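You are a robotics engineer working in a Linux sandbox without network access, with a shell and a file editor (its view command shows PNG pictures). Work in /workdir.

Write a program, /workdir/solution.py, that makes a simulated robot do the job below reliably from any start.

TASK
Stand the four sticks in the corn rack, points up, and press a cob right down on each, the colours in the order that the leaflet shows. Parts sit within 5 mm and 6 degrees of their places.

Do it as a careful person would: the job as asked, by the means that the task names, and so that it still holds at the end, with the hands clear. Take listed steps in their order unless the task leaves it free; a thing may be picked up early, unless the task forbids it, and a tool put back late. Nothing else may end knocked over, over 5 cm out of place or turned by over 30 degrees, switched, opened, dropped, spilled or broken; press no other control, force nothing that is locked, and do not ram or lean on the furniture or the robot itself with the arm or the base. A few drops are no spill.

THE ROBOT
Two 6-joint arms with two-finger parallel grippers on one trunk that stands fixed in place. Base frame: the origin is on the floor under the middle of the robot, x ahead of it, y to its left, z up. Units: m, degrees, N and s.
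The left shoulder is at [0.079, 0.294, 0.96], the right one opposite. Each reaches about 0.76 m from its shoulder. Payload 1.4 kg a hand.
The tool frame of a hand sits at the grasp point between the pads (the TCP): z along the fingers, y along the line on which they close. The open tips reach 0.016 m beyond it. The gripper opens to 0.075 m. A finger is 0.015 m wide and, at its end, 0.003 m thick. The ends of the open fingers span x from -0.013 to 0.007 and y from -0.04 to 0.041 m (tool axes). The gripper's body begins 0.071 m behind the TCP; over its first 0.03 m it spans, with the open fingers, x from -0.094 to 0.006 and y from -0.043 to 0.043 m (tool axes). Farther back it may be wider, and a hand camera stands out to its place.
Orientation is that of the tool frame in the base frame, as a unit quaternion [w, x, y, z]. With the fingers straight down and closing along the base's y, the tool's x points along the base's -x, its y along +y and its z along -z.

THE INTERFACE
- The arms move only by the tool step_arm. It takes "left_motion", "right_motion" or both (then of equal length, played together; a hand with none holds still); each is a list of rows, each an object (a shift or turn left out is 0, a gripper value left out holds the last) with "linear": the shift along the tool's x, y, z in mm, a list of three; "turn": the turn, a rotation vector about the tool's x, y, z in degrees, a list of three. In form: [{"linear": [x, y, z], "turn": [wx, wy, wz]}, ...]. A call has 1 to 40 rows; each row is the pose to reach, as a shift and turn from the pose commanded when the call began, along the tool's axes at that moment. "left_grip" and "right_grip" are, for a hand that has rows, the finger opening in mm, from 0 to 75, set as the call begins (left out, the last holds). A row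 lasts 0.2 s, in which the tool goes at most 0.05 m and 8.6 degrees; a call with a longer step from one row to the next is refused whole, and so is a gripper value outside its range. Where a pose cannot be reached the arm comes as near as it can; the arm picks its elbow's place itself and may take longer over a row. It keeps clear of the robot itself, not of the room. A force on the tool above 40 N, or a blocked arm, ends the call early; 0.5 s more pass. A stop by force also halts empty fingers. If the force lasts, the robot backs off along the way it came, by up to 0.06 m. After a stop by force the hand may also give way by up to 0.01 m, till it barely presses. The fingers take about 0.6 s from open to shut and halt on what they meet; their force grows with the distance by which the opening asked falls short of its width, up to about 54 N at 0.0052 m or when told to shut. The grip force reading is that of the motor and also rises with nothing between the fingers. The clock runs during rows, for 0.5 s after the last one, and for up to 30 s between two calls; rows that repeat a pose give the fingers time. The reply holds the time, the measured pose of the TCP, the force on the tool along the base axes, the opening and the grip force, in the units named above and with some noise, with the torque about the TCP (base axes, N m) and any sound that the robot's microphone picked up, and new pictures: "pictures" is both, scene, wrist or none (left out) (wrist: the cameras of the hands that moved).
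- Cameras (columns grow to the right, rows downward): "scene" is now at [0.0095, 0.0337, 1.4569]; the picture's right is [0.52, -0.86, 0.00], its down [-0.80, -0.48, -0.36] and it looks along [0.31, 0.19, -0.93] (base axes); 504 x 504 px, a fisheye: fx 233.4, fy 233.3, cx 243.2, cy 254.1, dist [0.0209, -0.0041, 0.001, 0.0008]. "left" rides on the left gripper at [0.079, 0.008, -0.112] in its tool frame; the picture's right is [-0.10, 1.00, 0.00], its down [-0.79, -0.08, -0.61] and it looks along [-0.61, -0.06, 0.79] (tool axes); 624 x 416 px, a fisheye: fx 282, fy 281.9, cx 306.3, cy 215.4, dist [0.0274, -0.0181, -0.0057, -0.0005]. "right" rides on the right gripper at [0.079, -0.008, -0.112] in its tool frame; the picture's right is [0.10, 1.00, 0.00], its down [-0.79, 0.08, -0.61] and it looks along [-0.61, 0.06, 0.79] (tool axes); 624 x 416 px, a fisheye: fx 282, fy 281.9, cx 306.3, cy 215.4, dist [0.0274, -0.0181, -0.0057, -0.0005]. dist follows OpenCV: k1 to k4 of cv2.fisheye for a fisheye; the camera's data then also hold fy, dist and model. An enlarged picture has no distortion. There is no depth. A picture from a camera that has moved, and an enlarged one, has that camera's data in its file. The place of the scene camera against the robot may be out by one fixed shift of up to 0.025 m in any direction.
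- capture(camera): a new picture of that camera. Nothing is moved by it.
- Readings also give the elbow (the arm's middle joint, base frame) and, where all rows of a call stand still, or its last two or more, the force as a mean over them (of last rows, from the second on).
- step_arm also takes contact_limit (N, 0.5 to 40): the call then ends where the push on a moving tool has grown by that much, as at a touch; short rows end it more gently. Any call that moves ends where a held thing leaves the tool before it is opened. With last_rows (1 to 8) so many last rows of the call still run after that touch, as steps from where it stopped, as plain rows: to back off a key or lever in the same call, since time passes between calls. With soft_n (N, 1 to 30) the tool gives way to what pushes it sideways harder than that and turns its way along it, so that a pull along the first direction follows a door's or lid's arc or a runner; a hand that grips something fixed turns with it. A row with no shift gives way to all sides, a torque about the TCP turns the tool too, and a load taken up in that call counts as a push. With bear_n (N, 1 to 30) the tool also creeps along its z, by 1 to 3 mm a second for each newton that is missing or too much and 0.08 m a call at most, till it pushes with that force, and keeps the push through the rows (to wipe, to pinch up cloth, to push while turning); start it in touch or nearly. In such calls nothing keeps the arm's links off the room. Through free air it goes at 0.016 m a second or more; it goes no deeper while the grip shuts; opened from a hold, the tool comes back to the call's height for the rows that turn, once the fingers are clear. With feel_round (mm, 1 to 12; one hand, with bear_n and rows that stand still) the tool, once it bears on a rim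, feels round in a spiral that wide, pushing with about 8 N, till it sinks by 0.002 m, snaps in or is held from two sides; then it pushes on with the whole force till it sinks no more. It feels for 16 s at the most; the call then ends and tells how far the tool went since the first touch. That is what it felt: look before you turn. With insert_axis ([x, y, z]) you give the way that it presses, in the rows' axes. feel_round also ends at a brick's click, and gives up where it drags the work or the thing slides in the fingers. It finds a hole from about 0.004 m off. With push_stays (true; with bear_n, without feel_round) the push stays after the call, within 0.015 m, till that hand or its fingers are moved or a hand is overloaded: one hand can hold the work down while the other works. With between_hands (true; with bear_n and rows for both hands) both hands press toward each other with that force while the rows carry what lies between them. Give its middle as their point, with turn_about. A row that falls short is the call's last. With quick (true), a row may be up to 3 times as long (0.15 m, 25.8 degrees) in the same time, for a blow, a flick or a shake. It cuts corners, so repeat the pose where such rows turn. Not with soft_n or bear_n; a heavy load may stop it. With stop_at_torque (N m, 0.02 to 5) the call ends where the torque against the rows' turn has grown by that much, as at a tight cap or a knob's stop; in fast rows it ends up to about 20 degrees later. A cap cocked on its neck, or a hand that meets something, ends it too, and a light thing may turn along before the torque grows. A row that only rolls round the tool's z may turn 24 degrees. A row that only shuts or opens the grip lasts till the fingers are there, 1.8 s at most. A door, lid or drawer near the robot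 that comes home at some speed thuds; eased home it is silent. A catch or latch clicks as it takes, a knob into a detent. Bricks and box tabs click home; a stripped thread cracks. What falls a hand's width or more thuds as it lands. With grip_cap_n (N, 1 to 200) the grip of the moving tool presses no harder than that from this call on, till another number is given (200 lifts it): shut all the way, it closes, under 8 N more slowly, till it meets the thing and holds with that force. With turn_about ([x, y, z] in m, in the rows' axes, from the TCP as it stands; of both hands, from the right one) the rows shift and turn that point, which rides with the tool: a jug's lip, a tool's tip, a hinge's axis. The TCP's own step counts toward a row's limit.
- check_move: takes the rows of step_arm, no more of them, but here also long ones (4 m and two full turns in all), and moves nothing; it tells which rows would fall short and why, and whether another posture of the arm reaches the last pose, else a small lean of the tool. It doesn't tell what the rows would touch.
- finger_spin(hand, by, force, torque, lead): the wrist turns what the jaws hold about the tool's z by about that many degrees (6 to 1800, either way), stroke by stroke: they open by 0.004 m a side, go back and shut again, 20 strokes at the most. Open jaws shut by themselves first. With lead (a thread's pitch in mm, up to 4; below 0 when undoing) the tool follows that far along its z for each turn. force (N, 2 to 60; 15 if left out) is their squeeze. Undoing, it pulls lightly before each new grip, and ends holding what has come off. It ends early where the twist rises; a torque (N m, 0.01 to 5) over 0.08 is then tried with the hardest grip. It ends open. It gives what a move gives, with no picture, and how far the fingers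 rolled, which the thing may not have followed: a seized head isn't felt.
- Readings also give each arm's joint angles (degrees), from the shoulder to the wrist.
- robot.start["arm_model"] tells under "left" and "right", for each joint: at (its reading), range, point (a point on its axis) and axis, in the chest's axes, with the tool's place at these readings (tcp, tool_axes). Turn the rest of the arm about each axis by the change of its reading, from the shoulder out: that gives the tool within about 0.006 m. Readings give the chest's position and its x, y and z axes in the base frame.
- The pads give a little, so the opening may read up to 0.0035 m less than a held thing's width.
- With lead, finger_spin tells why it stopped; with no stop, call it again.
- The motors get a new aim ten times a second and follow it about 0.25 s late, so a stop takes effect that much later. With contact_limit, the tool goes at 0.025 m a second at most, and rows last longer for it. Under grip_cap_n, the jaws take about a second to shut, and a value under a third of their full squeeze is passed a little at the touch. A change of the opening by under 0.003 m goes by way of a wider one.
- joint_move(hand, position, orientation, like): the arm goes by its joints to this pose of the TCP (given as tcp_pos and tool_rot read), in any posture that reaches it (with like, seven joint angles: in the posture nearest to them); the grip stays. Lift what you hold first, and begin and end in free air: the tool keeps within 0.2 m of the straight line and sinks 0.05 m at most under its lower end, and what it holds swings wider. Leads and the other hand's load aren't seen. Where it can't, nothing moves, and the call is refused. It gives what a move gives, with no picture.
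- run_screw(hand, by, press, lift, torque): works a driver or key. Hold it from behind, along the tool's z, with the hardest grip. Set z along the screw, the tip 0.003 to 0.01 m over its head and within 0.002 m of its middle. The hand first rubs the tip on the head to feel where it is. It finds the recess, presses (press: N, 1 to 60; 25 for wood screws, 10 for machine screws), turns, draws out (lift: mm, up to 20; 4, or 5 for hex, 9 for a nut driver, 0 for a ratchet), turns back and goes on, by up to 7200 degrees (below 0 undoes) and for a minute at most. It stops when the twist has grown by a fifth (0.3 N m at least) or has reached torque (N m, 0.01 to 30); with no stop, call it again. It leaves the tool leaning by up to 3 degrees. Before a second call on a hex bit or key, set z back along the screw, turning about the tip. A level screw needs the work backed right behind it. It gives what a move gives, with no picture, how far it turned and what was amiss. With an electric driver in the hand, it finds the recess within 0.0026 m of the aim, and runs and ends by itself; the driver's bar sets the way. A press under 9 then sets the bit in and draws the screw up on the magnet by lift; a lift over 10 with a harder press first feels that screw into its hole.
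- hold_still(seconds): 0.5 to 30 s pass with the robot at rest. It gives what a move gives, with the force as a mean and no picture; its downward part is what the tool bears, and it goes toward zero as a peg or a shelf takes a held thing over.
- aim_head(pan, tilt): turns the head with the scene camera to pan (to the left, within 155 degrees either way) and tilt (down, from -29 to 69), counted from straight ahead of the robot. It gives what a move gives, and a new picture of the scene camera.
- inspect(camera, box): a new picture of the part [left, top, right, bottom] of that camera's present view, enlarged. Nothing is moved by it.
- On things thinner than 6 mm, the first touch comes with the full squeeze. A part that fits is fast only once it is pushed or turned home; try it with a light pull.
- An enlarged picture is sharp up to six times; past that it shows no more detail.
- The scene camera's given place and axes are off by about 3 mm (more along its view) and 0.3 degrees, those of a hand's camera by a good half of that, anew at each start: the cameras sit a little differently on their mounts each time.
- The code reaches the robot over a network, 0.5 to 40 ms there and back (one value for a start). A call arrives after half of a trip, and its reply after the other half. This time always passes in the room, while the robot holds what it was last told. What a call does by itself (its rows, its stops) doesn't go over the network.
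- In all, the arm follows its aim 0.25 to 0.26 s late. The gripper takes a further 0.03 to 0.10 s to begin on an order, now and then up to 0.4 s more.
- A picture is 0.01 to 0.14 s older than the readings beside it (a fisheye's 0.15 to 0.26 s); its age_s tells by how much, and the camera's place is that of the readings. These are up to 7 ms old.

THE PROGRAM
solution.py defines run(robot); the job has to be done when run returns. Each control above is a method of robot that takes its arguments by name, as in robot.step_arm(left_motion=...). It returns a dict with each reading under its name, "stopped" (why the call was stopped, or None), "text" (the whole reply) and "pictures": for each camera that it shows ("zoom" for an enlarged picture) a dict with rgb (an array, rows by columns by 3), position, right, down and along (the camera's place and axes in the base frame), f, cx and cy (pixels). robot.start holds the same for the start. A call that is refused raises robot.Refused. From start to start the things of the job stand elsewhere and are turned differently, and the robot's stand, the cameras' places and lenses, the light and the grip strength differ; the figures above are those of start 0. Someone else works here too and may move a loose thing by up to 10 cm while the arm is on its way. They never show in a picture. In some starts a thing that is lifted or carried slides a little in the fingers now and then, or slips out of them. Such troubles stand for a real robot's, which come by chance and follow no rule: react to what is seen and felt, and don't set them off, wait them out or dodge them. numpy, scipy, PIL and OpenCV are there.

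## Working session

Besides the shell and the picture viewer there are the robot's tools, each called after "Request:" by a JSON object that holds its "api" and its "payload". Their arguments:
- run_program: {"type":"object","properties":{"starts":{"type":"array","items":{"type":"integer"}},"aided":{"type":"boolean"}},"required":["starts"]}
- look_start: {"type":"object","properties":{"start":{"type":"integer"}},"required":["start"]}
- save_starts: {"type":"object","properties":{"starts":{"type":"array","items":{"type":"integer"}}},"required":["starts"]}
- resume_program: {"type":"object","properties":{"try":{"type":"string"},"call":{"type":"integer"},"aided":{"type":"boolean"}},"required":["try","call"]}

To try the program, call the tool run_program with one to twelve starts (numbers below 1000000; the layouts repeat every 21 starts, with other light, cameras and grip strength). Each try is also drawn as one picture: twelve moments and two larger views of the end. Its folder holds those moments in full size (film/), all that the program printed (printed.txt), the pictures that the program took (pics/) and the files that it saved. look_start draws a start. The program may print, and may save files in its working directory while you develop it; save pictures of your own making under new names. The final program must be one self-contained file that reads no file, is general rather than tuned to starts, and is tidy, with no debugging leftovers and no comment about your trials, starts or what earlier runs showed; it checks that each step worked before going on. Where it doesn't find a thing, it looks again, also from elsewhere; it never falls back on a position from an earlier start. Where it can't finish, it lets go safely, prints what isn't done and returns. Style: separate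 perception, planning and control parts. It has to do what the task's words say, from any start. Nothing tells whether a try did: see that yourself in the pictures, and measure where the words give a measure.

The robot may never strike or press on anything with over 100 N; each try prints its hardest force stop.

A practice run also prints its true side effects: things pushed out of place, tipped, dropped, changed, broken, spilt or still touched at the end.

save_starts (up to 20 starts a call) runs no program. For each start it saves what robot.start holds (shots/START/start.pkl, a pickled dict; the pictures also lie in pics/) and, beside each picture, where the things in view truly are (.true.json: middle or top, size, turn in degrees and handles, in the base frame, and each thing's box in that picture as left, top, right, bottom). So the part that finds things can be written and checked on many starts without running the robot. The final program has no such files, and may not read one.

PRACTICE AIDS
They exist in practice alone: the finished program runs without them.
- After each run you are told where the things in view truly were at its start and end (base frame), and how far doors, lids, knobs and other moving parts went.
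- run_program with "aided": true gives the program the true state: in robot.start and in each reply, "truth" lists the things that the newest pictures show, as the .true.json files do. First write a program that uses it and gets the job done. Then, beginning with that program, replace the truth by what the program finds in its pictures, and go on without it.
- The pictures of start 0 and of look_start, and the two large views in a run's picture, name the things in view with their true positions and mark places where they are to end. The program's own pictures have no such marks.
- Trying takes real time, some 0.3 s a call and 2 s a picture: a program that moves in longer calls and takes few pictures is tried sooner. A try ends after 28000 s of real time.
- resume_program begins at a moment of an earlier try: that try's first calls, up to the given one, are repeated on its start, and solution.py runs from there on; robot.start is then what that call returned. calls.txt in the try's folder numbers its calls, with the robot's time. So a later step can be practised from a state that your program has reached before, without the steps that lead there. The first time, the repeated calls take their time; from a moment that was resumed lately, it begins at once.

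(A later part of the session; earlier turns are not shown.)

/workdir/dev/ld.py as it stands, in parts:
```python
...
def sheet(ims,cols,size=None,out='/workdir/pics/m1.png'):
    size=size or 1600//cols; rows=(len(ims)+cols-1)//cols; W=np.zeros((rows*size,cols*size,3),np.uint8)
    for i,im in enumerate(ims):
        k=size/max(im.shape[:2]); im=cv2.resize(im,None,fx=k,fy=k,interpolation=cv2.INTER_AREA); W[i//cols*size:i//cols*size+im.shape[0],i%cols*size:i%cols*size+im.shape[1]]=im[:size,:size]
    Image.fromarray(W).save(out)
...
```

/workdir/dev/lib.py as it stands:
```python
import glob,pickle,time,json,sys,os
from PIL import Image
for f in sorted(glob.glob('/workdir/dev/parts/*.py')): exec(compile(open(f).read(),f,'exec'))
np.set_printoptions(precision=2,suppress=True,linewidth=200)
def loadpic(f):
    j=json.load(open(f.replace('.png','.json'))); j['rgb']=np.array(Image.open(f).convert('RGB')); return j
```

```bash
cd /workdir/dev; cat parts/50_room.py parts/55_grips.py
```

```text
# ======================================================================================
# Planning: free space and paths
# ======================================================================================

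WIDE_OPEN = 0.075
PAD_MIDDLE, PAD_RADIUS = np.array([-0.005, 0.0, -0.003]), 0.018

# Balls (x, y, z, radius) that cover the links, each in its own frame.
LINK_BALLS = [np.array(balls) for balls in (
    [[0, 0, 0.11, 0.045], [0, 0, 0.19, 0.045], [0, 0, 0.264, 0.052]],
    [[x, 0, 0.06, 0.04] for x in (0.06, 0.12, 0.18, 0.245)],
    [[0.037, 0, 0, 0.04], [0.074, 0, 0, 0.042]])]
PALM_BALLS = np.array([[x, y, -0.093, 0.03] for x in (-0.068, -0.02) for y in (-0.022, 0.022)]
                      + [[-0.044, 0, -0.13, 0.04], [0.015, 0, -0.125, 0.022], [0.05, 0, -0.125, 0.02],
                         [0.088, 0, -0.122, 0.022]])
FINGER_BALLS = np.array([[x, y, z, radius] for xs, y, z, radius in (
    ((-0.01, -0.04, -0.068), 0.014, -0.06, 0.017), ((-0.008, -0.03, -0.052), 0.012, -0.042, 0.015),
    ((-0.005, -0.031), 0.007, -0.023, 0.012), ((-0.002, -0.02), 0.003, -0.006, 0.009),
    ((-0.004,), 0.001, 0.008, 0.009)) for x in xs])
HAND_START = sum(len(balls) for balls in LINK_BALLS)
FINGERS_START = HAND_START + len(PALM_BALLS)
LOAD_START = FINGERS_START + 2 * len(FINGER_BALLS)
TRUNK = ((pose_of([-0.05, 0, 0.45]), np.array([0.17, 0.36, 0.48])),
         (pose_of([-0.03, 0, 1.2]), np.array([0.11, 0.09, 0.35])))


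@dataclass
class Load:
    """A part in a hand, with its pose in the tool's frame."""
    part: Part
    seat: np.ndarray

    def touches_pads(self):
        return distance_to_part(PAD_MIDDLE, replace(self.part, pose=self.seat)) < PAD_RADIUS


def hand_balls(opening):
    finger = FINGER_BALLS + [0, opening / 2, 0, 0]
    return np.concatenate([PALM_BALLS, finger, finger * [1, -1, 1, 1]])


def carried(pose, balls):
    return apply(pose, balls[:, :3]), balls[:, 3]


def arm_balls(hand, q, opening, load=None):
    """Middles and radii of the balls that cover an arm and what it holds."""
    frames = link_frames(hand, q)
    tool = hand_balls(opening)
    if load:
        shape = load.part.shape
        heights = np.linspace(shape.radius, shape.length - shape.radius / 2, 7)
        tool = np.r_[tool, np.c_[apply(load.seat, np.outer(heights, Z)), shape.radius_at(heights) + 0.001]]
    middles, radii = zip(*map(carried, frames[:3] + frames[-1:], LINK_BALLS + [tool]))
    return np.concatenate(middles, -2), np.concatenate(radii)


def gaps_between(a, b):
    """Gap from each ball of one set to the nearest ball of another."""
    return (np.linalg.norm(a[0][..., :, None, :] - b[0][..., None, :, :], axis=-1) - b[1]).min(-1) - a[1]


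def distance_to_box(points, pose, half):
    beyond = np.abs((points - pose[:3, 3]) @ pose[:3, :3]) - half
    return np.linalg.norm(np.maximum(beyond, 0), axis=-1) + np.minimum(beyond.max(-1), 0)


def distance_to_part(points, part):
    shape = part.shape
    height = np.clip((points - part.pose[:3, 3]) @ part.axis, shape.radius / 2, shape.length - shape.radius / 2)
    return np.linalg.norm(points - part.at(height), axis=-1) - shape.radius_at(height)


def hidden_by_balls(eye, points, middles, radii):
    """Which points have one of the balls between them and the eye."""
    away = np.linalg.norm(middles - eye, axis=1) > radii + 0.025
    rays, offsets = points - eye, middles[away] - eye
    share = np.clip(offsets @ rays.T / np.sum(rays ** 2, 1), 0, 1)
    return (np.linalg.norm(share[..., None] * rays - offsets[:, None], axis=-1) < 0.9 * radii[away, None]).any(0)


@dataclass
class Room:
    """What an arm has to keep clear of."""
    table: float = TABLE_HEIGHT_GUESS
    sides: tuple = (-0.4, 0.5)      # the arms stay between these values of y
    boxes: tuple = ()
    parts: tuple = ()
    other_arm: tuple = None
    give: float = 0.0               # the fingers may nudge lying parts aside by so much

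    def gaps(self, hand, q, opening, load=None, reaching=False):
        """Gap between each ball of the arm and the nearest obstacle; reaching fingers may touch the table."""
        middles, radii = arm_balls(hand, q, opening, load)
        distance = middles[..., 2] - self.table - CLUTTER_HEIGHT
        if reaching:
            distance[..., FINGERS_START:] += CLUTTER_HEIGHT + 0.012
        distance = np.minimum(distance, np.minimum(middles[..., 1] - self.sides[0], self.sides[1] - middles[..., 1]))
        for box in self.boxes:
            distance = np.minimum(distance, distance_to_box(middles, *box))
        give = self.give * (np.arange(len(radii)) >= FINGERS_START)
        for part in self.parts:
            distance = np.minimum(distance, distance_to_part(middles, part) + give * part.lies)
        gaps = distance - radii
        gaps[..., :3] = np.maximum(gaps[..., :3], 0.03)     # the upper arm can hardly get out of the way
        if self.other_arm is not None:
            gaps = np.minimum(gaps, gaps_between((middles, radii), self.other_arm))
        far = (middles[..., HAND_START:, :], radii[HAND_START:])
        own = [distance_to_box(far[0], *box) - far[1] for box in TRUNK]
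        own.append(gaps_between(far, (middles[..., :5, :], radii[:5])))
        gaps[..., HAND_START:] = np.minimum(gaps[..., HAND_START:], np.min(own, 0))
        return gaps

    def hides(self, eye, points):
        """Which points lie in or behind the rack or one of the room's cobs."""
        line = points[:, None] + np.linspace(0, 0.6, 16)[:, None] * (eye - points[:, None])
        depths = [distance_to_box(line, *box) for box in self.boxes[:1]]
        depths += [distance_to_part(line, part) for part in self.parts if part.shape is COB]
        return np.any([(depth < 0.001).any(1) for depth in depths] + [np.zeros(len(points), bool)], 0)

    def clearance(self, hand, q, opening, load=None):
        return self.gaps(hand, q, opening, load).min(-1)


def plan_path(room, hand, start, goal, opening, load=None, margin=0.025):
    """Joint waypoints from start to goal that keep clear of the room, or None."""
    random = np.random.default_rng(0)

    def passable(ends, vias):
        """Whether the way from one end to each via is free; near the end it may be as tight as the end."""
        fractions = np.linspace(0, 1, 15)[:, None]
        q = ends + fractions * (vias[:, None] - ends)
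        gaps = room.gaps(hand, q, opening, load)
        gone = np.linalg.norm(forward(hand, q)[..., :3, 3] - forward(hand, ends)[:3, 3], axis=-1)
        wanted = np.minimum(margin, room.gaps(hand, ends, opening, load) - 0.002 + 0.1 * gone[..., None])
        return (gaps >= wanted).all((1, 2))

    def cost(a, b):
        return np.linalg.norm((a - b) * [1, 1, 0.8, 0.5, 0.4, 0.3], axis=-1)

    middle = (start + goal) / 2
    if passable(start, middle[None])[0] and passable(goal, middle[None])[0]:
        return [goal]
    leaving, arriving = [], []
    ends = forward(hand, np.array([start, goal]))
    for spread in (0.15, 0.3, 0.5, 0.8):
        vias = start + random.uniform(0, 1, (400, 1)) * (goal - start) + random.normal(0, spread, (400, 6))
        back, up = random.uniform(0, 0.3 * spread + 0.05, (2, 20, 1, 1))
        vias = np.r_[vias, solve_joints(hand, shifted(ends, up * Z - back * ends[:, :3, 2])).reshape(-1, 6)]
        vias = vias[joint_room(vias) > 3 * DEG]
        vias = vias[room.clearance(hand, vias, opening, load) > margin]
        if not len(vias):
            continue
        out, back = passable(start, vias), passable(goal, vias)
        if (out & back).any():
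            vias = vias[out & back]
            return [vias[np.argmin(cost(start, vias) + cost(vias, goal))], goal]
        leaving += list(vias[out])
        arriving += list(vias[back])
    if arriving:
        arriving = np.array(arriving)
        for first in sorted(leaving, key=lambda q: cost(start, q))[:25]:
            seconds = arriving[passable(first, arriving)]
            if len(seconds):
                return [first, seconds[np.argmin(cost(first, seconds) + cost(seconds, goal))], goal]
    return None


CAMERA_SEAT = {hand: np.array([0.079, 0.008 * SIGN[hand], -0.112]) for hand in HANDS}
CAMERA_TILT = 37.7 * DEG        # between the tool's z and the hand camera's axis


def viewpoint(hand, target, distance, azimuth, elevation, ahead=17 * DEG, roll=0.0):
    """Tool pose whose camera sees the target from there, by the given angle ahead of its axis."""
    sight = tool_axes(azimuth, elevation, roll)
    rot = sight @ turn(1, CAMERA_TILT - ahead)
    return pose_of(target - sight[..., 2] * np.asarray(distance)[..., None] - rot @ CAMERA_SEAT[hand], rot)


def unlike(postures, count=4):
    """The first few postures, leaving out those that are much like an earlier one."""
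    kept = []
    for q in postures:
        if len(kept) < count and all(np.abs(q - other).max() > 15 * DEG for other in kept):
            kept.append(q)
    return kept


def survey_postures(room, hand, rack, count):
    """Postures, as unlike each other as can be, from which a hand's camera sees the whole rack."""
    random = np.random.default_rng(1)
    n = 3000
    target = apply(rack, RACK_HEIGHT * Z)
    ahead = target - ARM_ROOT[hand]
    distance = random.uniform(0.24, 0.5, n)
    poses = viewpoint(hand, target + random.normal(0, [0.04, 0.04, 0], (n, 3)), distance,
                      np.arctan2(ahead[1], ahead[0]) + random.uniform(-45, 45, n) * DEG,
                      random.uniform(28, 70, n) * DEG, roll=random.uniform(-50, 50, n) * DEG)
    q = solve_joints(hand, poses)
    seen = apply(inverse(poses), apply(rack, RACK_CORNERS)) - CAMERA_SEAT[hand]
    rise = np.arctan2(seen[..., 0], seen[..., 2]) + CAMERA_TILT
    good = ((joint_room(q) > 6 * DEG) & (room.clearance(hand, q, WIDE_OPEN) > 0.05)
            & (rise.min(1) > -3 * DEG) & (rise.max(1) < 36 * DEG)
            & (angle_between(seen, turn(1, -CAMERA_TILT) @ Z).max(1) < 44 * DEG))
    if good.sum() < count:
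        raise Trouble(f"the {hand} hand cannot look at the rack")
    q, distance, rise = q[good], distance[good], rise[good]
    chosen = [np.argmin(np.abs(rise - 18 * DEG).max(1) + np.abs(distance - 0.42) + 0.2 * np.abs(q[:, 4:]).sum(1))]
    while len(chosen) < count:
        chosen.append(np.linalg.norm(q[:, None] - q[chosen], axis=-1).min(1).argmax())
    tour, left = [chosen[0]], chosen[1:]
    while left:
        tour.append(min(left, key=lambda k: np.abs(q[k] - q[tour[-1]]).max()))
        left.remove(tour[-1])
    return q[tour]


def overhead_postures(room, hand, spot):
    """Postures from which a hand's camera looks down on a spot of the table; the steepest first."""
    distance, elevation, aside = combinations((0.3, 0.36, 0.42), np.arange(80, 34, -5) * DEG, (0, -0.4, 0.4))
    azimuth = np.arctan2(*(spot - ARM_ROOT[hand])[1::-1]) + aside
    q = solve_joints(hand, viewpoint(hand, spot, distance, azimuth, elevation))
    q = q[np.argsort(np.abs(aside) - elevation)]
    return unlike(q[(joint_room(q) > 5 * DEG) & (room.clearance(hand, q, WIDE_OPEN) > 0.04)])


def watch_postures(room, hand, vital, wanted, eyes):
    """Postures from which a hand's camera sees the vital points, and most of the wanted ones, from a new side."""
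    random = np.random.default_rng(4)
    n = 6000
    target = vital.mean(0)
    azimuth, distance = random.uniform(-120, 120, n) * DEG, random.uniform(0.18, 0.55, n)
    elevation, roll = random.uniform(11, 45, n) * DEG, random.normal(0, 8, n) * DEG
    poses = viewpoint(hand, target, distance, azimuth, elevation, random.uniform(12, 26, n) * DEG, roll)
    q = solve_joints(hand, poses)
    novelty = np.min([np.abs(np.sin(azimuth - np.arctan2(*(target - eye)[1::-1]))) for eye in eyes], 0)
    merit = novelty - 1.2 * distance - 0.5 * elevation - 0.3 * np.abs(roll)
    chosen = np.flatnonzero(joint_room(q) > 5 * DEG)
    chosen = chosen[room.clearance(hand, q[chosen], WIDE_OPEN) > 0.035]
    points = np.r_[vital, wanted]
    ranking = {}
    for k in chosen[np.argsort(-merit[chosen])]:
        eye = apply(poses[k], CAMERA_SEAT[hand])
        lines = eye + np.linspace(0, 1.4, 90)[:, None, None] * (vital - eye)
        if any((distance_to_part(lines if part.shape is STICK else lines[:64], part) < 0.01).any()
               for part in room.parts):
            continue
        hidden = (hidden_by_balls(eye, points, room.other_arm[0], room.other_arm[1] + 0.004)
                  | hidden_by_balls(eye, points, *carried(poses[k], hand_balls(WIDE_OPEN))) | room.hides(eye, points))
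        if not hidden[:len(vital)].any():
            ranking[k] = merit[k] - 0.5 * hidden.mean()
        if len(ranking) >= 60:
            break
    return unlike(q[sorted(ranking, key=ranking.get, reverse=True)])


def plan_retreat(room, hand, pose, opening, load=None, distance=0.07):
    """Tool pose to draw back to in a straight line, with the fingers sliding along what lies between them."""
    ways = turn(1, np.arange(-90, 91, 10) * DEG) @ -Z @ pose[:3, :3].T
    ways = np.r_[ways, [Z]] if load else ways
    steps = np.linspace(0, distance, 8)[:, None, None] * ways
    q = solve_joints(hand, shifted(pose, steps))
    gaps = room.gaps(hand, q, opening, load)
    scraping = np.minimum(gaps - np.minimum(gaps[0], 0.015), 0).min((0, 2))
    merit = (np.minimum(gaps[-1].min(-1), 0.04) + 3 * scraping + 0.3 * np.minimum(joint_room(q[1:]).min(0), 3 * DEG)
             + (0.03 if load else 0.005) * ways[:, 2])
    return shifted(pose, steps[-1, merit.argmax()])


PARK = {"left": solve_joints("left", pose_of([0.24, 0.42, 1.0], tool_axes(25 * DEG, 85 * DEG))),
        "right": solve_joints("right", pose_of([0.24, -0.3, 1.0], tool_axes(0.0, 85 * DEG)))}


# ======================================================================================
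# Planning: grips and hand-overs
# ======================================================================================

@dataclass(frozen=True)
class Handling:
    """How a kind of part is taken and set in."""
    opening: float          # of the fingers, before they take it...
    narrow_opening: float   # ... and where another part lies close by
    pick_depth: float       # how far the tool point goes past the axis of a lying part
    pick_heights: tuple     # distances from the foot at which it may be picked up...
    hold_heights: tuple     # ... or taken in the air
    passing_cost: float     # how much better a hold must be to be worth a hand-over


HANDLING = {
    STICK: Handling(0.026, 0.017, -0.007, (0.047, 0.056, 0.065, 0.074, 0.081),
                    (0.018, 0.033, 0.048, 0.063, 0.078, 0.088, 0.098, 0.108), 0.5),
    COB: Handling(0.064, 0.052, 0.0, (0.045, 0.06, 0.075, 0.09), (0.03, 0.045, 0.06, 0.075, 0.09, 0.102), 0.9)}
STAND_OFF = 0.06            # a hand comes to a part in a straight line from this far
LONGEST_NUDGE = 0.03        # of a loose part that lies in the fingers' way
HOVER = 0.06                # a part is first brought this high over its place


def grip_pose(height, lean, spin=0.0, depth=0.0, flip=0.0):
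    """Tool pose in a part's frame; with a positive lean the fingers point toward the foot."""
    height, lean, spin, flip = np.broadcast_arrays(height, lean, spin, flip)
    rot = tool_axes(spin, lean, flip)
    return pose_of(np.multiply.outer(height, Z) + depth * rot[..., 2], rot)


def spun(angle):
    return pose_of(np.zeros(3), turn(2, angle))


def backed(pose, distance):
    return pose @ pose_of(-distance * Z)


def comfort(room, hand, poses, opening):
    """How well an arm takes these poses: 1 with room to spare, below 0 if it cannot."""
    q = solve_joints(hand, poses)
    score = np.minimum(np.minimum(joint_room(q) / (10 * DEG), (q[..., 2] - ELBOW_STRAIGHT) / (40 * DEG)), 1)
    reached = score > 0
    if reached.any():
        gaps = room.gaps(hand, q[reached], opening, reaching=True)
        score[reached] = np.min([score[reached], (gaps[:, :FINGERS_START].min(-1) - 0.004) / 0.016,
                                 gaps[:, FINGERS_START:].min(-1) / 0.008], 0)
    return score


def best_placing(room, hand, grips, shape, goal):
    """For each grip on a part, the best tool pose to bring the part to its goal, with a score."""
    poses = goal @ spun(np.arange(0, 360, 6) * DEG) @ grips[:, None]
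    opening = HANDLING[shape].opening
    score = np.minimum(comfort(room, hand, poses, opening), comfort(room, hand, shifted(poses, HOVER * Z), opening))
    ranking = score - 0.3 * np.abs(solve_joints(hand, poses)[..., 4])
    best = np.arange(len(grips)), ranking.argmax(1)
    return poses[best], score[best]


def standard_grips(shape):
    """The grips with which a part is taken in the air or where it stands."""
    heights, leans = combinations(HANDLING[shape].hold_heights, np.array([-32, -16, 0, 8, 16, 22, 28, 36]) * DEG)
    grips = grip_pose(heights, leans)
    palm = carried(grips, PALM_BALLS)
    return grips[(distance_to_part(palm[0], Part(shape, np.eye(4))) - palm[1]).min(1) > 0.004]


def plan_hold(room, part):
    """The hand and the tool pose that best hold a part where it stands, with a score."""
    grips, options = standard_grips(part.shape), []
    for hand in HANDS:
        tools, scores = best_placing(room, hand, grips, part.shape, part.pose)
        best = np.argmax(scores - 2 * np.abs(grips[:, 2, 3] - 0.07))
        options.append((hand, tools[best], scores[best]))
    return max(options, key=lambda option: option[2])


def hand_gaps(shape, giving, taking):
    """Least gap between two hands at these poses while one of them lets go and the other takes hold."""
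    shut, opened = hand_balls(2 * shape.radius), hand_balls(HANDLING[shape].opening)
    return np.minimum(gaps_between(carried(giving, shut), carried(taking, opened)).min(-1),
                      gaps_between(carried(giving, opened), carried(taking, shut)).min(-1))


class Route:
    """Rates the ways from a grip on a part to its goal: directly, or by one or two hand-overs."""

    def __init__(self, room, shape, goal, setbacks):
        self.room, self.shape, self.goal = room, shape, goal
        self.setbacks = setbacks        # how often each hand has failed at this goal
        self.grips = standard_grips(shape)
        self.merits = {hand: self.direct(hand, self.grips) for hand in HANDS}
        passing = self.passing(self.grips)
        self.merits = {hand: np.maximum(self.merits[hand], (passing + self.merits[OTHER[hand]]).max(1))
                       for hand in HANDS}

    def direct(self, hand, grips):
        """Merit of setting the part in with each of these grips; the hand's camera had better see below its foot."""
        _, score = best_placing(self.room, hand, grips, self.shape, self.goal)
        below = apply(inverse(grips), -0.016 * Z) - CAMERA_SEAT[hand]
        blind = np.clip(np.arctan2(below[:, 0], below[:, 2]) / (4 * DEG) - 0.6, 0, 1)
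        merit = score - 0.06 / np.maximum(score, 0.05) - 6 * np.abs(grips[:, 2, 3] - 0.08) - 0.25 * blind
        return np.where(score > 0, merit - 0.4 * self.setbacks[hand], -np.inf)

    def passing(self, grips):
        """Merit, below 0, of passing the part from each of these grips to each of the standard ones."""
        facing = spun(110 * DEG - np.arctan2(grips[:, 1, 2], grips[:, 0, 2])) @ grips
        gaps = np.array([hand_gaps(self.shape, grip, self.grips) for grip in facing])
        off_middle = np.abs(self.grips[:, 2, 3] - self.shape.length / 2)
        merit = 25 * np.minimum(gaps - 0.016, 0) - 2 * off_middle - HANDLING[self.shape].passing_cost
        return np.where(gaps > 0.007, merit, -np.inf)

    def onward(self, hand, grips):
        """Merit of each standard grip of the other hand as the next one after each of these."""
        return self.passing(grips) + self.merits[OTHER[hand]]

    def prospect(self, hand, grips):
        """Merit of each of these grips, allowing for its coming out a little otherwise than planned."""
        merits = []
        for error in (0, -1, 1):
            taken = shifted(grips, 0.005 * error * Z) @ pose_of(np.zeros(3), turn(1, 5 * DEG * error))
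            merits.append(np.maximum(self.direct(hand, taken), self.onward(hand, taken).max(1)))
        return np.mean(np.maximum(merits, merits[0] - 3), 0)


@dataclass
class Pick:
    """How to pick a part up."""
    hand: str
    grip: np.ndarray        # the tool's pose in the part's frame
    opening: float


def plan_pick(room, part, route, whim):
    """The pick that serves best for a lying part, or None; a whim varies the choice."""
    random = np.random.default_rng(int(100 * whim))
    handling = HANDLING[part.shape]
    heights, leans, flips = combinations(handling.pick_heights, np.arange(-48, 37, 6) * DEG, (0, np.pi))
    spins = np.array([0, -10, 10, -20, 20]) * DEG
    grips = grip_pose(heights[:, None], leans[:, None], spins, handling.pick_depth, flips[:, None])
    tools, best = part.pose @ grips, (-np.inf, None)
    for hand in HANDS:
        q = solve_joints(hand, tools)
        score = np.minimum(comfort(replace(room, give=LONGEST_NUDGE), hand, tools, handling.opening),
                           comfort(room, hand, backed(tools, STAND_OFF), handling.opening))
        gaps = np.minimum(room.gaps(hand, q, handling.opening, reaching=True)[..., FINGERS_START:].min(-1), 0.004)
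        strain = 0.5 * np.abs(leans[:, None]) + 2 * np.abs(spins) + 0.2 * np.abs(q[..., 5]) - 60 * gaps
        score = np.where(score > 0, score - strain, -np.inf)
        usable = np.flatnonzero(score.max(1) > -np.inf)
        if not len(usable):
            continue
        options = usable, score[usable].argmax(1)
        merit = score[options] + route.prospect(hand, grips[options])
        merit += whim * (random.random(len(merit)) + random.random())
        if merit.max() > best[0]:
            opening = np.clip(handling.opening + 2 * gaps[options], handling.narrow_opening, handling.opening)
            best = (merit.max(), Pick(hand, grips[options][merit.argmax()], opening[merit.argmax()]))
    return best[1]


def above_table(tool, opening, table):
    """The tool pose, drawn back so far that the fingers no more than touch the table."""
    middles, radii = carried(tool, hand_balls(opening))
    return backed(tool, max(table - 0.003 - (middles[:, 2] - radii).min(), 0) / -tool[2, 2])


def plan_lay_down(room, hand, load, origin):
    """Tool pose that holds a part lying low over a free spot, best of all over the one it came from."""
    shape = load.part.shape
    x, y, yaw = combinations(np.arange(0.4, 0.61, 0.05), np.arange(-0.3, 0.31, 0.05), np.arange(0, 360, 30) * DEG)
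    middles = np.r_[[origin.middle] * 2, np.c_[x, y, x]]
    middles[:, 2] = room.table + max(shape.radius + 0.008, 0.028)
    axes = np.r_[[origin.axis, -origin.axis], heading(yaw)] * [1, 1, 0]
    parts = np.array([part_pose(middle - shape.length / 2 * axis, axis) for middle, axis in zip(middles, axes)])
    tools = parts[:, None] @ spun(np.arange(0, 360, 15) * DEG) @ inverse(load.seat)
    tools = tools[range(len(tools)), tools[..., 2, 2].argmin(1)]
    opening = HANDLING[shape].opening
    merit = np.min([comfort(room, hand, tools, opening), comfort(room, hand, shifted(tools, HOVER * Z), opening),
                    room.gaps(hand, solve_joints(hand, tools), opening, load, True)[:, LOAD_START:].min(1) / 0.01], 0)
    if merit.max() <= 0:
        raise Trouble(f"there is no place to lay the {load.part} down")
    distance = np.linalg.norm(middles - origin.middle, axis=1)
    return tools[np.where(merit > 0, merit + (np.arange(len(merit)) < 2) - distance, -np.inf).argmax()]


def meetings(room, giver, load, grip, place):
    """Joints of the giver, and the taker's grip spun to suit, for hand-overs near a place; the best first."""
    taker, shape = OTHER[giver], load.part.shape
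    opening = HANDLING[shape].opening
    grips = spun(np.arange(0, 360, 5) * DEG) @ grip
    gaps = hand_gaps(shape, inverse(load.seat), grips)
    waiting = gaps_between(carried(backed(grips, STAND_OFF), hand_balls(WIDE_OPEN)),
                           carried(inverse(load.seat), hand_balls(2 * shape.radius))).min(-1)
    usable = np.flatnonzero((gaps > 0.006) & (waiting > 0.012))
    if not len(usable):
        return
    random = np.random.default_rng(2)
    n = 20000
    which = random.choice(usable, n)
    rot = tool_axes(-SIGN[giver] * random.uniform(-10, 100, n) * DEG, random.uniform(-20, 90, n) * DEG,
                    random.uniform(-100, 100, n) * DEG)
    give = pose_of(place + random.normal(0, [0.04, 0.04, 0.03], (n, 3)), rot)
    take = give @ load.seat @ grips[which]
    q_give, q_take = solve_joints(giver, give), solve_joints(taker, take)
    q_wait = solve_joints(taker, backed(take, STAND_OFF))
    spare = np.min([joint_room(q) for q in (q_give, q_take, q_wait, solve_joints(giver, backed(give, STAND_OFF)))], 0)
    merit = (np.minimum(gaps[which], 0.018) / 0.018 + 10 * np.minimum(waiting[which], 0.04)
             + np.minimum(spare, 25 * DEG) - 3 * np.linalg.norm(give[:, :3, 3] - place, axis=1) - 3 * give[:, 2, 3]
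             - 0.15 * (np.abs(q_give[:, 4:]).sum(1) + np.abs(q_take[:, 4:]).sum(1))
             - 0.3 * np.abs(np.sum(give[:, :3, 1] * take[:, :3, 1], 1)))
    chosen = np.flatnonzero(spare > 10 * DEG)
    chosen = chosen[np.argsort(-merit[chosen])][:600]
    links = arm_balls(giver, q_give[chosen], opening)[0][:, :HAND_START]
    clear = [room.clearance(giver, q_give[chosen], opening, load), room.clearance(taker, q_take[chosen], opening)]
    clear += [gaps_between((links, 0.05), arm_balls(taker, q[chosen], opening)).min(-1) for q in (q_take, q_wait)]
    for k in chosen[np.min(clear, 0) > 0.025][:3]:
        yield q_give[k], grips[which[k]]


def plan_hand_over(room, giver, load, route, place):
    """Joints of the giver and the grip for the taker, which can get there from where it is parked."""
    taker = OTHER[giver]
    merits = route.onward(giver, inverse(load.seat)[None])[0]
    for k in np.argsort(-merits)[:min(8, np.isfinite(merits).sum())]:
        for q, grip in meetings(room, giver, load, route.grips[k], place):
            waiting = solve_joints(taker, backed(forward(giver, q) @ load.seat @ grip, STAND_OFF))
            shared = replace(room, other_arm=arm_balls(giver, q, 2 * load.part.shape.radius, load))
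            if plan_path(shared, taker, PARK[taker], waiting, WIDE_OPEN):
                return q, grip
    raise Trouble(f"no way to pass the {load.part} to the {taker} hand")


# ======================================================================================
# Planning: drawing the rack nearer
# ======================================================================================

EASY_REACH = 0.715          # a hole that is no farther from an arm's root is always within its reach
RACK_LEEWAY = (0.085, 24 * DEG)     # how far the rack may be shifted and turned from where it stood
RACK_GYRATION = 0.125       # mean distance from the rack's middle at which the table's friction acts


def stretches(rack):
    """How far each hole is from the nearer arm."""
    holes = apply(rack, RACK_HOLES)
    return np.min([np.linalg.norm((holes - ARM_ROOT[hand])[..., :2], axis=-1) for hand in HANDS], 0)


def towed(rack, number, shifts, steps=10):
    """Where the rack slides to when a stick in one of its holes is moved by each of these shifts."""
    lever = RACK_HOLES[number][0]
    for _ in range(steps):
        step = (shifts[:, None] @ rack[..., :3, :3])[:, 0] / steps
        spin = lever * step[:, 1] / (RACK_GYRATION ** 2 + lever ** 2)
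        rack = rack @ pose_of(step - np.outer(spin * lever, Y), turn(2, spin))
    return rack


def plan_tow(room, rack, home, handles, needed):
    """One of the handle holes, and the shift of a stick in it, that puts the rack in a better place; or None.

    The best place is the one nearest to its home at which the needed holes are within easy reach.
    """
    x, y = combinations(*[np.arange(-0.12, 0.121, 0.005)] * 2)
    shifts = np.c_[x, y, np.zeros_like(x)]
    rim = np.linspace(RACK_CORNERS[4:], np.roll(RACK_CORNERS[4:], 1, 0), 12).reshape(-1, 3) + 0.02 * Z

    def gaps(racks):
        points = apply(racks, rim)
        distances = [distance_to_part(points, part) for part in room.parts if part.lies]
        return np.min(distances + [distance_to_box(points, *box) for box in room.boxes[1:]], 0).min(-1)

    def drawback(racks):
        return np.maximum(stretches(racks)[..., needed].max(-1), EASY_REACH) + 0.1 * apart(home, racks)

    best = (drawback(rack) - 0.002, None)
    for number in handles:
        racks = towed(rack, number, shifts)
        turned = np.abs(difference(home, racks)[:, 5])
        allowed = ((apart(home, racks) < RACK_LEEWAY[0]) & (turned < RACK_LEEWAY[1])
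                   & (gaps(racks) >= min(gaps(rack), 0.02)))
        cost = np.where(allowed, drawback(racks), np.inf) + 0.01 * np.linalg.norm(shifts, axis=1)
        cost += 0.02 * (stretches(rack)[number] - stretches(rack).min()) + 0.003 * turned
        if cost.min() < best[0]:
            best = (cost.min(), (number, shifts[cost.argmin()]))
    return best[1]
```

```bash
cd /workdir/dev; cat parts/45_table.py; cat ld.py; ls ../runs/034_start133 ../runs/034_start133/pics
```

```text
# ======================================================================================
# Perception: what lies on the table, and the leaflet
# ======================================================================================

def flattened(view, image, frame, count, step):
    """The image as it falls on a frame's xy plane, in a square of count pixels around its origin."""
    corners = np.array([[0, 0], [count, 0], [count, count], [0, count]], np.float32)
    pixels = view.project(apply(frame, np.c_[(corners - count / 2) * step, np.zeros(4)]))
    mapping = cv2.getPerspectiveTransform(corners, pixels.astype(np.float32))
    return cv2.warpPerspective(image.astype(np.float32), mapping, (count, count), flags=cv2.WARP_INVERSE_MAP | 1)


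def evidence(view, colour, scale):
    """From 0 to 1 for each pixel: how much it looks like a part of this colour, at so many pixels for a metre.

    The pale ones need more than their tint: a stick is a bright line, and the white cob has kernels.
    """
    tone = tones(view.raw, max((0.0006 if colour == "wood" else 0.002) * scale, 0.6))
    like = likeness(tone, colour)
    if colour == "wood":
        disc = cv2.getStructuringElement(cv2.MORPH_ELLIPSE, (int(0.006 * scale) * 2 + 1,) * 2)
        return like * np.clip(cv2.morphologyEx(tone[..., 2], cv2.MORPH_TOPHAT, disc) / 0.3, 0, 1)
    if colour == "white":
        fine = tones(view.raw, max(0.0008 * scale, 0.7))[..., 2]
        dy, dx = (slope * 0.001 * scale for slope in np.gradient(fine))
        xx, xy, yy = (cv2.GaussianBlur(product, (0, 0), 0.003 * scale) for product in (dx * dx, dx * dy, dy * dy))
        grain = np.sqrt(np.maximum((xx + yy) / 2 - np.hypot((xx - yy) / 2, xy), 0))
        return like * np.clip(grain / 0.008 - 0.5, 0, 1)
    return like


def spot_parts(view, colour, around, radius):
    """Parts of one colour that seem to lie near a point and at its height; they may be the wrong way round."""
    shape = shape_of(colour)
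    step = min(shape.radius / 2.5, 0.003)
    count = int((2 * radius + shape.length) / step)
    length, width, aside = (round(size / step) for size in (0.48 * shape.length, 1.3 * shape.radius, 2 * shape.radius))
    image = evidence(view, colour, view.focal / np.linalg.norm(around - view.eye))
    found = []
    for angle in np.arange(0, 180, 3 if shape is STICK else 6) * DEG:
        frame = pose_of(around, turn(2, angle))
        half = cv2.blur(flattened(view, image, frame, count, step), (length, width))
        half = np.maximum(half - np.maximum(np.roll(half, aside, 0), np.roll(half, -aside, 0)), 0)
        score = np.sqrt(np.roll(half, length // 2, 1) * np.roll(half, -length // 2, 1))
        for row, column in np.argwhere((score > 0.38) & (score == cv2.dilate(score, np.ones((aside, length))))):
            middle = apply(frame, np.array([column - count / 2, row - count / 2, 0]) * step)
            found.append((score[row, column], middle, angle))
    parts = []
    for score, middle, angle in sorted(found, key=lambda item: -item[0]):
        new = all(distance_to_part(middle, part) > shape.radius for part in parts)
        if new and np.linalg.norm(middle - around) < radius:
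            parts.append(Part(shape, part_pose(middle - shape.length / 2 * heading(angle), heading(angle)), colour))
    return parts


def confirm_part(views, spotted, hidden, thorough=False):
    """A lying part, the right way round and fitted to its outline in the first view; None if that isn't there.

    A thorough look also tries whether it is propped up at one end, and so nearer than it seemed.
    """
    shape, camera = spotted.shape, views[0].camera
    enough = 0.82 if shape is STICK else 0.68

    def worth(fit):
        return fit.merit() * np.sqrt(fit.agreement(camera))

    def best_fit(parts, shift, swivel):
        parts += [replace(part, pose=part_pose(part.at(shape.length), -part.axis)) for part in parts]
        doubt = pose_doubt(shift, np.array(swivel) * DEG, shape.length / 2)
        return max((Fit(views, [Guess(part, doubt)], hidden) for part in parts), key=worth)

    fit = best_fit([spotted], [0.008, 0.003, 0.008], [4, 3])
    if thorough and fit.agreement() < 0.9:
        toward = (views[-1].eye - spotted.ends) / (views[-1].eye - spotted.ends)[:, 2:]
        propped = [spotted.ends + np.array(rises)[:, None] * toward for rises in ((0.005, 0.035), (0.035, 0.005))]
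        propped = [replace(spotted, pose=part_pose(ends.mean(0) - shape.length / 2 * unit(ends[1] - ends[0]),
                                                   ends[1] - ends[0])) for ends in propped]
        other = best_fit(propped, [0.012, 0.005, 0.012], [5, 7])
        fit = other if worth(other) > 1.08 * worth(fit) else fit
    if fit.agreement(camera) < enough:
        return None
    pose = fit.pose(camera)
    return replace(spotted, pose=part_pose(pose[:3, 3], pose[:3, 2]), merit=fit.merit() / len(fit.found()))


def right_edge(view, inside):
    """The y at which the table ends, going to the right from a point on it."""
    ahead, aside = np.meshgrid(np.linspace(-0.12, 0.05, 20), np.arange(-0.3, -0.7, -0.005))
    pixels = view.project(np.stack([inside[0] + ahead, aside, np.full_like(aside, inside[2])], -1))
    brown = np.nan_to_num(view.sample(pixels, likeness(tones(view.raw, 1.0), "table")))
    return aside[np.argmin(np.append((brown > 0.3).mean(1)[:-1] > 0.25, False)), 0]


def find_leaflet(view, rack):
    """Pose of the leaflet, found by the racks printed on it and fitted to its edges; or None."""
    real = cv2.dilate(view.mask(apply(rack, RACK_CORNERS)), np.ones((9, 9)))
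    printed = np.argwhere(cv2.erode((greenness(view.rgb) > 0.025) * (1 - real), np.ones((3, 3))))[:, ::-1]
    if len(printed) < 100:
        return None
    middle = np.array([0, 0.4 * LEAFLET_SIZE[1], 0])
    height = rack[2, 3] + middle[1] * np.sin(LEAFLET_SLOPE)
    seen = view.on_level(np.percentile(printed, [3, 97], axis=0).mean(0), height)
    following = np.roll(LEAFLET_CORNERS, -1, 0)
    points = np.linspace(LEAFLET_CORNERS, following, 32, axis=1)[:, 1:-1].reshape(-1, 3)
    outward = np.repeat(unit(np.cross(following - LEAFLET_CORNERS, Z)), 30, 0)
    image = tones(view.raw, 0.8)

    def sheets(moves):
        rot = turn(2, moves[..., 2] - np.pi / 2) @ turn(0, LEAFLET_SLOPE)
        return pose_of(seen + moves * [1, 1, 0], rot) @ pose_of(-middle)

    def merit(moves):
        pixels, beyond = (view.project(apply(sheets(moves), p)) for p in (points, points + 0.005 * outward))
        return edges_merit(image, pixels, beyond - pixels, "paper").mean(1)

    move, best = seek(merit, np.diag([0.025, 0.025, 12 * DEG]) ** 2)
    return sheets(move) if best > 0.25 else None


def read_order(view, leaflet):
    """The colours, from left to right, in the leaflet's drawing of the rack from above; or None."""
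    green = cv2.morphologyEx((greenness(view.rgb) > 0.04).astype(np.uint8), cv2.MORPH_CLOSE, np.ones((3, 3)))
    contours, family = cv2.findContours(green, cv2.RETR_CCOMP, cv2.CHAIN_APPROX_NONE)
    tone = tones(view.raw, 0.8)
    tints = np.array([TINTS[colour] for colour in COB_COLOURS])
    for k, drawing in enumerate(contours):
        discs = [cv2.minEnclosingCircle(hole) for hole, (*_, parent) in zip(contours, family[0])
                 if parent == k and cv2.contourArea(hole) > max(0.015 * cv2.contourArea(drawing), 20)]
        if len(discs) != len(COB_COLOURS):
            continue
        discs.sort(key=lambda disc: view.rays(disc[0]) @ leaflet[:3, 0])
        spread = heading(np.arange(40) * 2.4)[:, :2] * np.sqrt(np.linspace(0, 0.4, 40))[:, None]
        seen = np.array([view.sample(middle + radius * spread, tone)[:, :2].mean(0) for middle, radius in discs])
        costs = np.sum(((seen[:, None] - tints[:, :2]) / tints[:, 2:]) ** 2, -1)
        ranked = sorted((costs[HOLE_NUMBERS, order].sum(), order) for order in itertools.permutations(HOLE_NUMBERS))
        if ranked[1][0] > ranked[0][0] + 6:
            return [COB_COLOURS[k] for k in ranked[0][1]]
    return None
exec(open('/workdir/dev/lib.py').read())
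import types,copyreg
_s=open('/workdir/dev/dbg.py').read(); exec(_s[_s.index('def draw_pts'):_s.index('_Fit=Fit')])
def sheet(ims,cols,size=None,out='/workdir/pics/m1.png'):
    size=size or 1600//cols; rows=(len(ims)+cols-1)//cols; W=np.zeros((rows*size,cols*size,3),np.uint8)
    for i,im in enumerate(ims):
        k=size/max(im.shape[:2]); im=cv2.resize(im,None,fx=k,fy=k,interpolation=cv2.INTER_AREA); W[i//cols*size:i//cols*size+im.shape[0],i%cols*size:i%cols*size+im.shape[1]]=im[:size,:size]
    Image.fromarray(W).save(out)
_m=sys.modules['sol']=types.ModuleType('sol')
def _shape(n): return STICK if n=='stick' else COB
for _c in [c for c in list(globals().values()) if isinstance(c,type)]+[_shape]: setattr(_m,_c.__name__,_c)
def loadfit(run,n):
    views,guesses,anchors,arms,room=pickle.load(open(sorted(glob.glob('/workdir/runs/*%s/fit%03d.pkl'%(run,n)))[-1],'rb'))
    anchors={views[k] if isinstance(k,int) else k:v for k,v in (anchors or {}).items()}
    def hidden(view,part,pts):
        r=replace(room,parts=[p for p in room.parts if np.linalg.norm(p.middle-part.middle)>0.03])
        return np.any([r.hides(view.eye,pts)]+[hidden_by_balls(view.eye,pts,*arm_balls(h,*arms[h])) for h in HANDS],0)
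    return views,guesses,hidden,anchors
def loadstate(run,name): return pickle.load(open(sorted(glob.glob('/workdir/runs/*%s/state_%s*.pkl'%(run,name)))[-1],'rb'))[0]
def loadview(run,n,job):
    pic=loadpic(sorted(glob.glob('/workdir/runs/*%s/pics/%03d_zoom.png'%(run,n)))[-1])
    if pic['position'][2]>1.35: return job.body.place(View('scene',pic,None))
    return lambda hand: job.body.place(View(hand,pic,solve_joints(hand,camera_pose(pic)@inverse(job.body.mounts[hand]))))
def picof(run,call):
    d=sorted(glob.glob('/workdir/runs/*%s'%run))[-1]
    calls=[int(l.split()[0]) for l in open(d+'/calls.txt') if 'inspect' in l]
    pics=sorted(int(os.path.basename(f).split('_')[0]) for f in glob.glob(d+'/pics/*zoom.png'))
    assert len(calls)==len(pics),(len(calls),len(pics)); return pics[calls.index(call)]
../runs/034_start133:
calls.txt
film
film.png
log.txt
pics
printed.txt
solution.py

../runs/034_start133/pics:
000_left.json
000_left.png
000_right.json
000_right.png
000_scene.json
000_scene.png
007_scene.json
007_scene.png
008_zoom.json
008_zoom.png
009_zoom.json
009_zoom.png
010_zoom.json
010_zoom.png
011_zoom.json
011_zoom.png
017_zoom.json
017_zoom.png
022_zoom.json
022_zoom.png
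028_zoom.json
028_zoom.png
034_zoom.json
034_zoom.png
040_zoom.json
040_zoom.png
046_zoom.json
046_zoom.png
052_zoom.json
052_zoom.png
```

```bash
cd /workdir/dev; cat > t_s.py <<'EOF'
exec(open('/workdir/dev/ld.py').read())
ims=[np.array(Image.open('/workdir/runs/034_start133/pics/%s.png'%n).convert('RGB')) for n in ('007_scene','008_zoom','009_zoom','010_zoom','011_zoom','017_zoom')]
sheet(ims,3,500)
EOF
python3 t_s.py; cat ../runs/034_start133/calls.txt | cut -c1-150 | head -20
```

```text
1 0.1 s check_move
2 0.2 s check_move
3 2.5 s step_arm
4 2.5 s check_move
5 2.6 s check_move
6 4.9 s step_arm
7 6.3 s aim_head
8 6.3 s inspect
9 6.5 s inspect
10 7.3 s inspect
11 7.4 s inspect
12 8.0 s check_move
13 8.1 s check_move
14 10.6 s step_arm
15 11.6 s hold_still
16 11.6 s inspect
17 12.4 s check_move
18 12.4 s check_move
19 14.8 s step_arm
20 15.8 s hold_still
```

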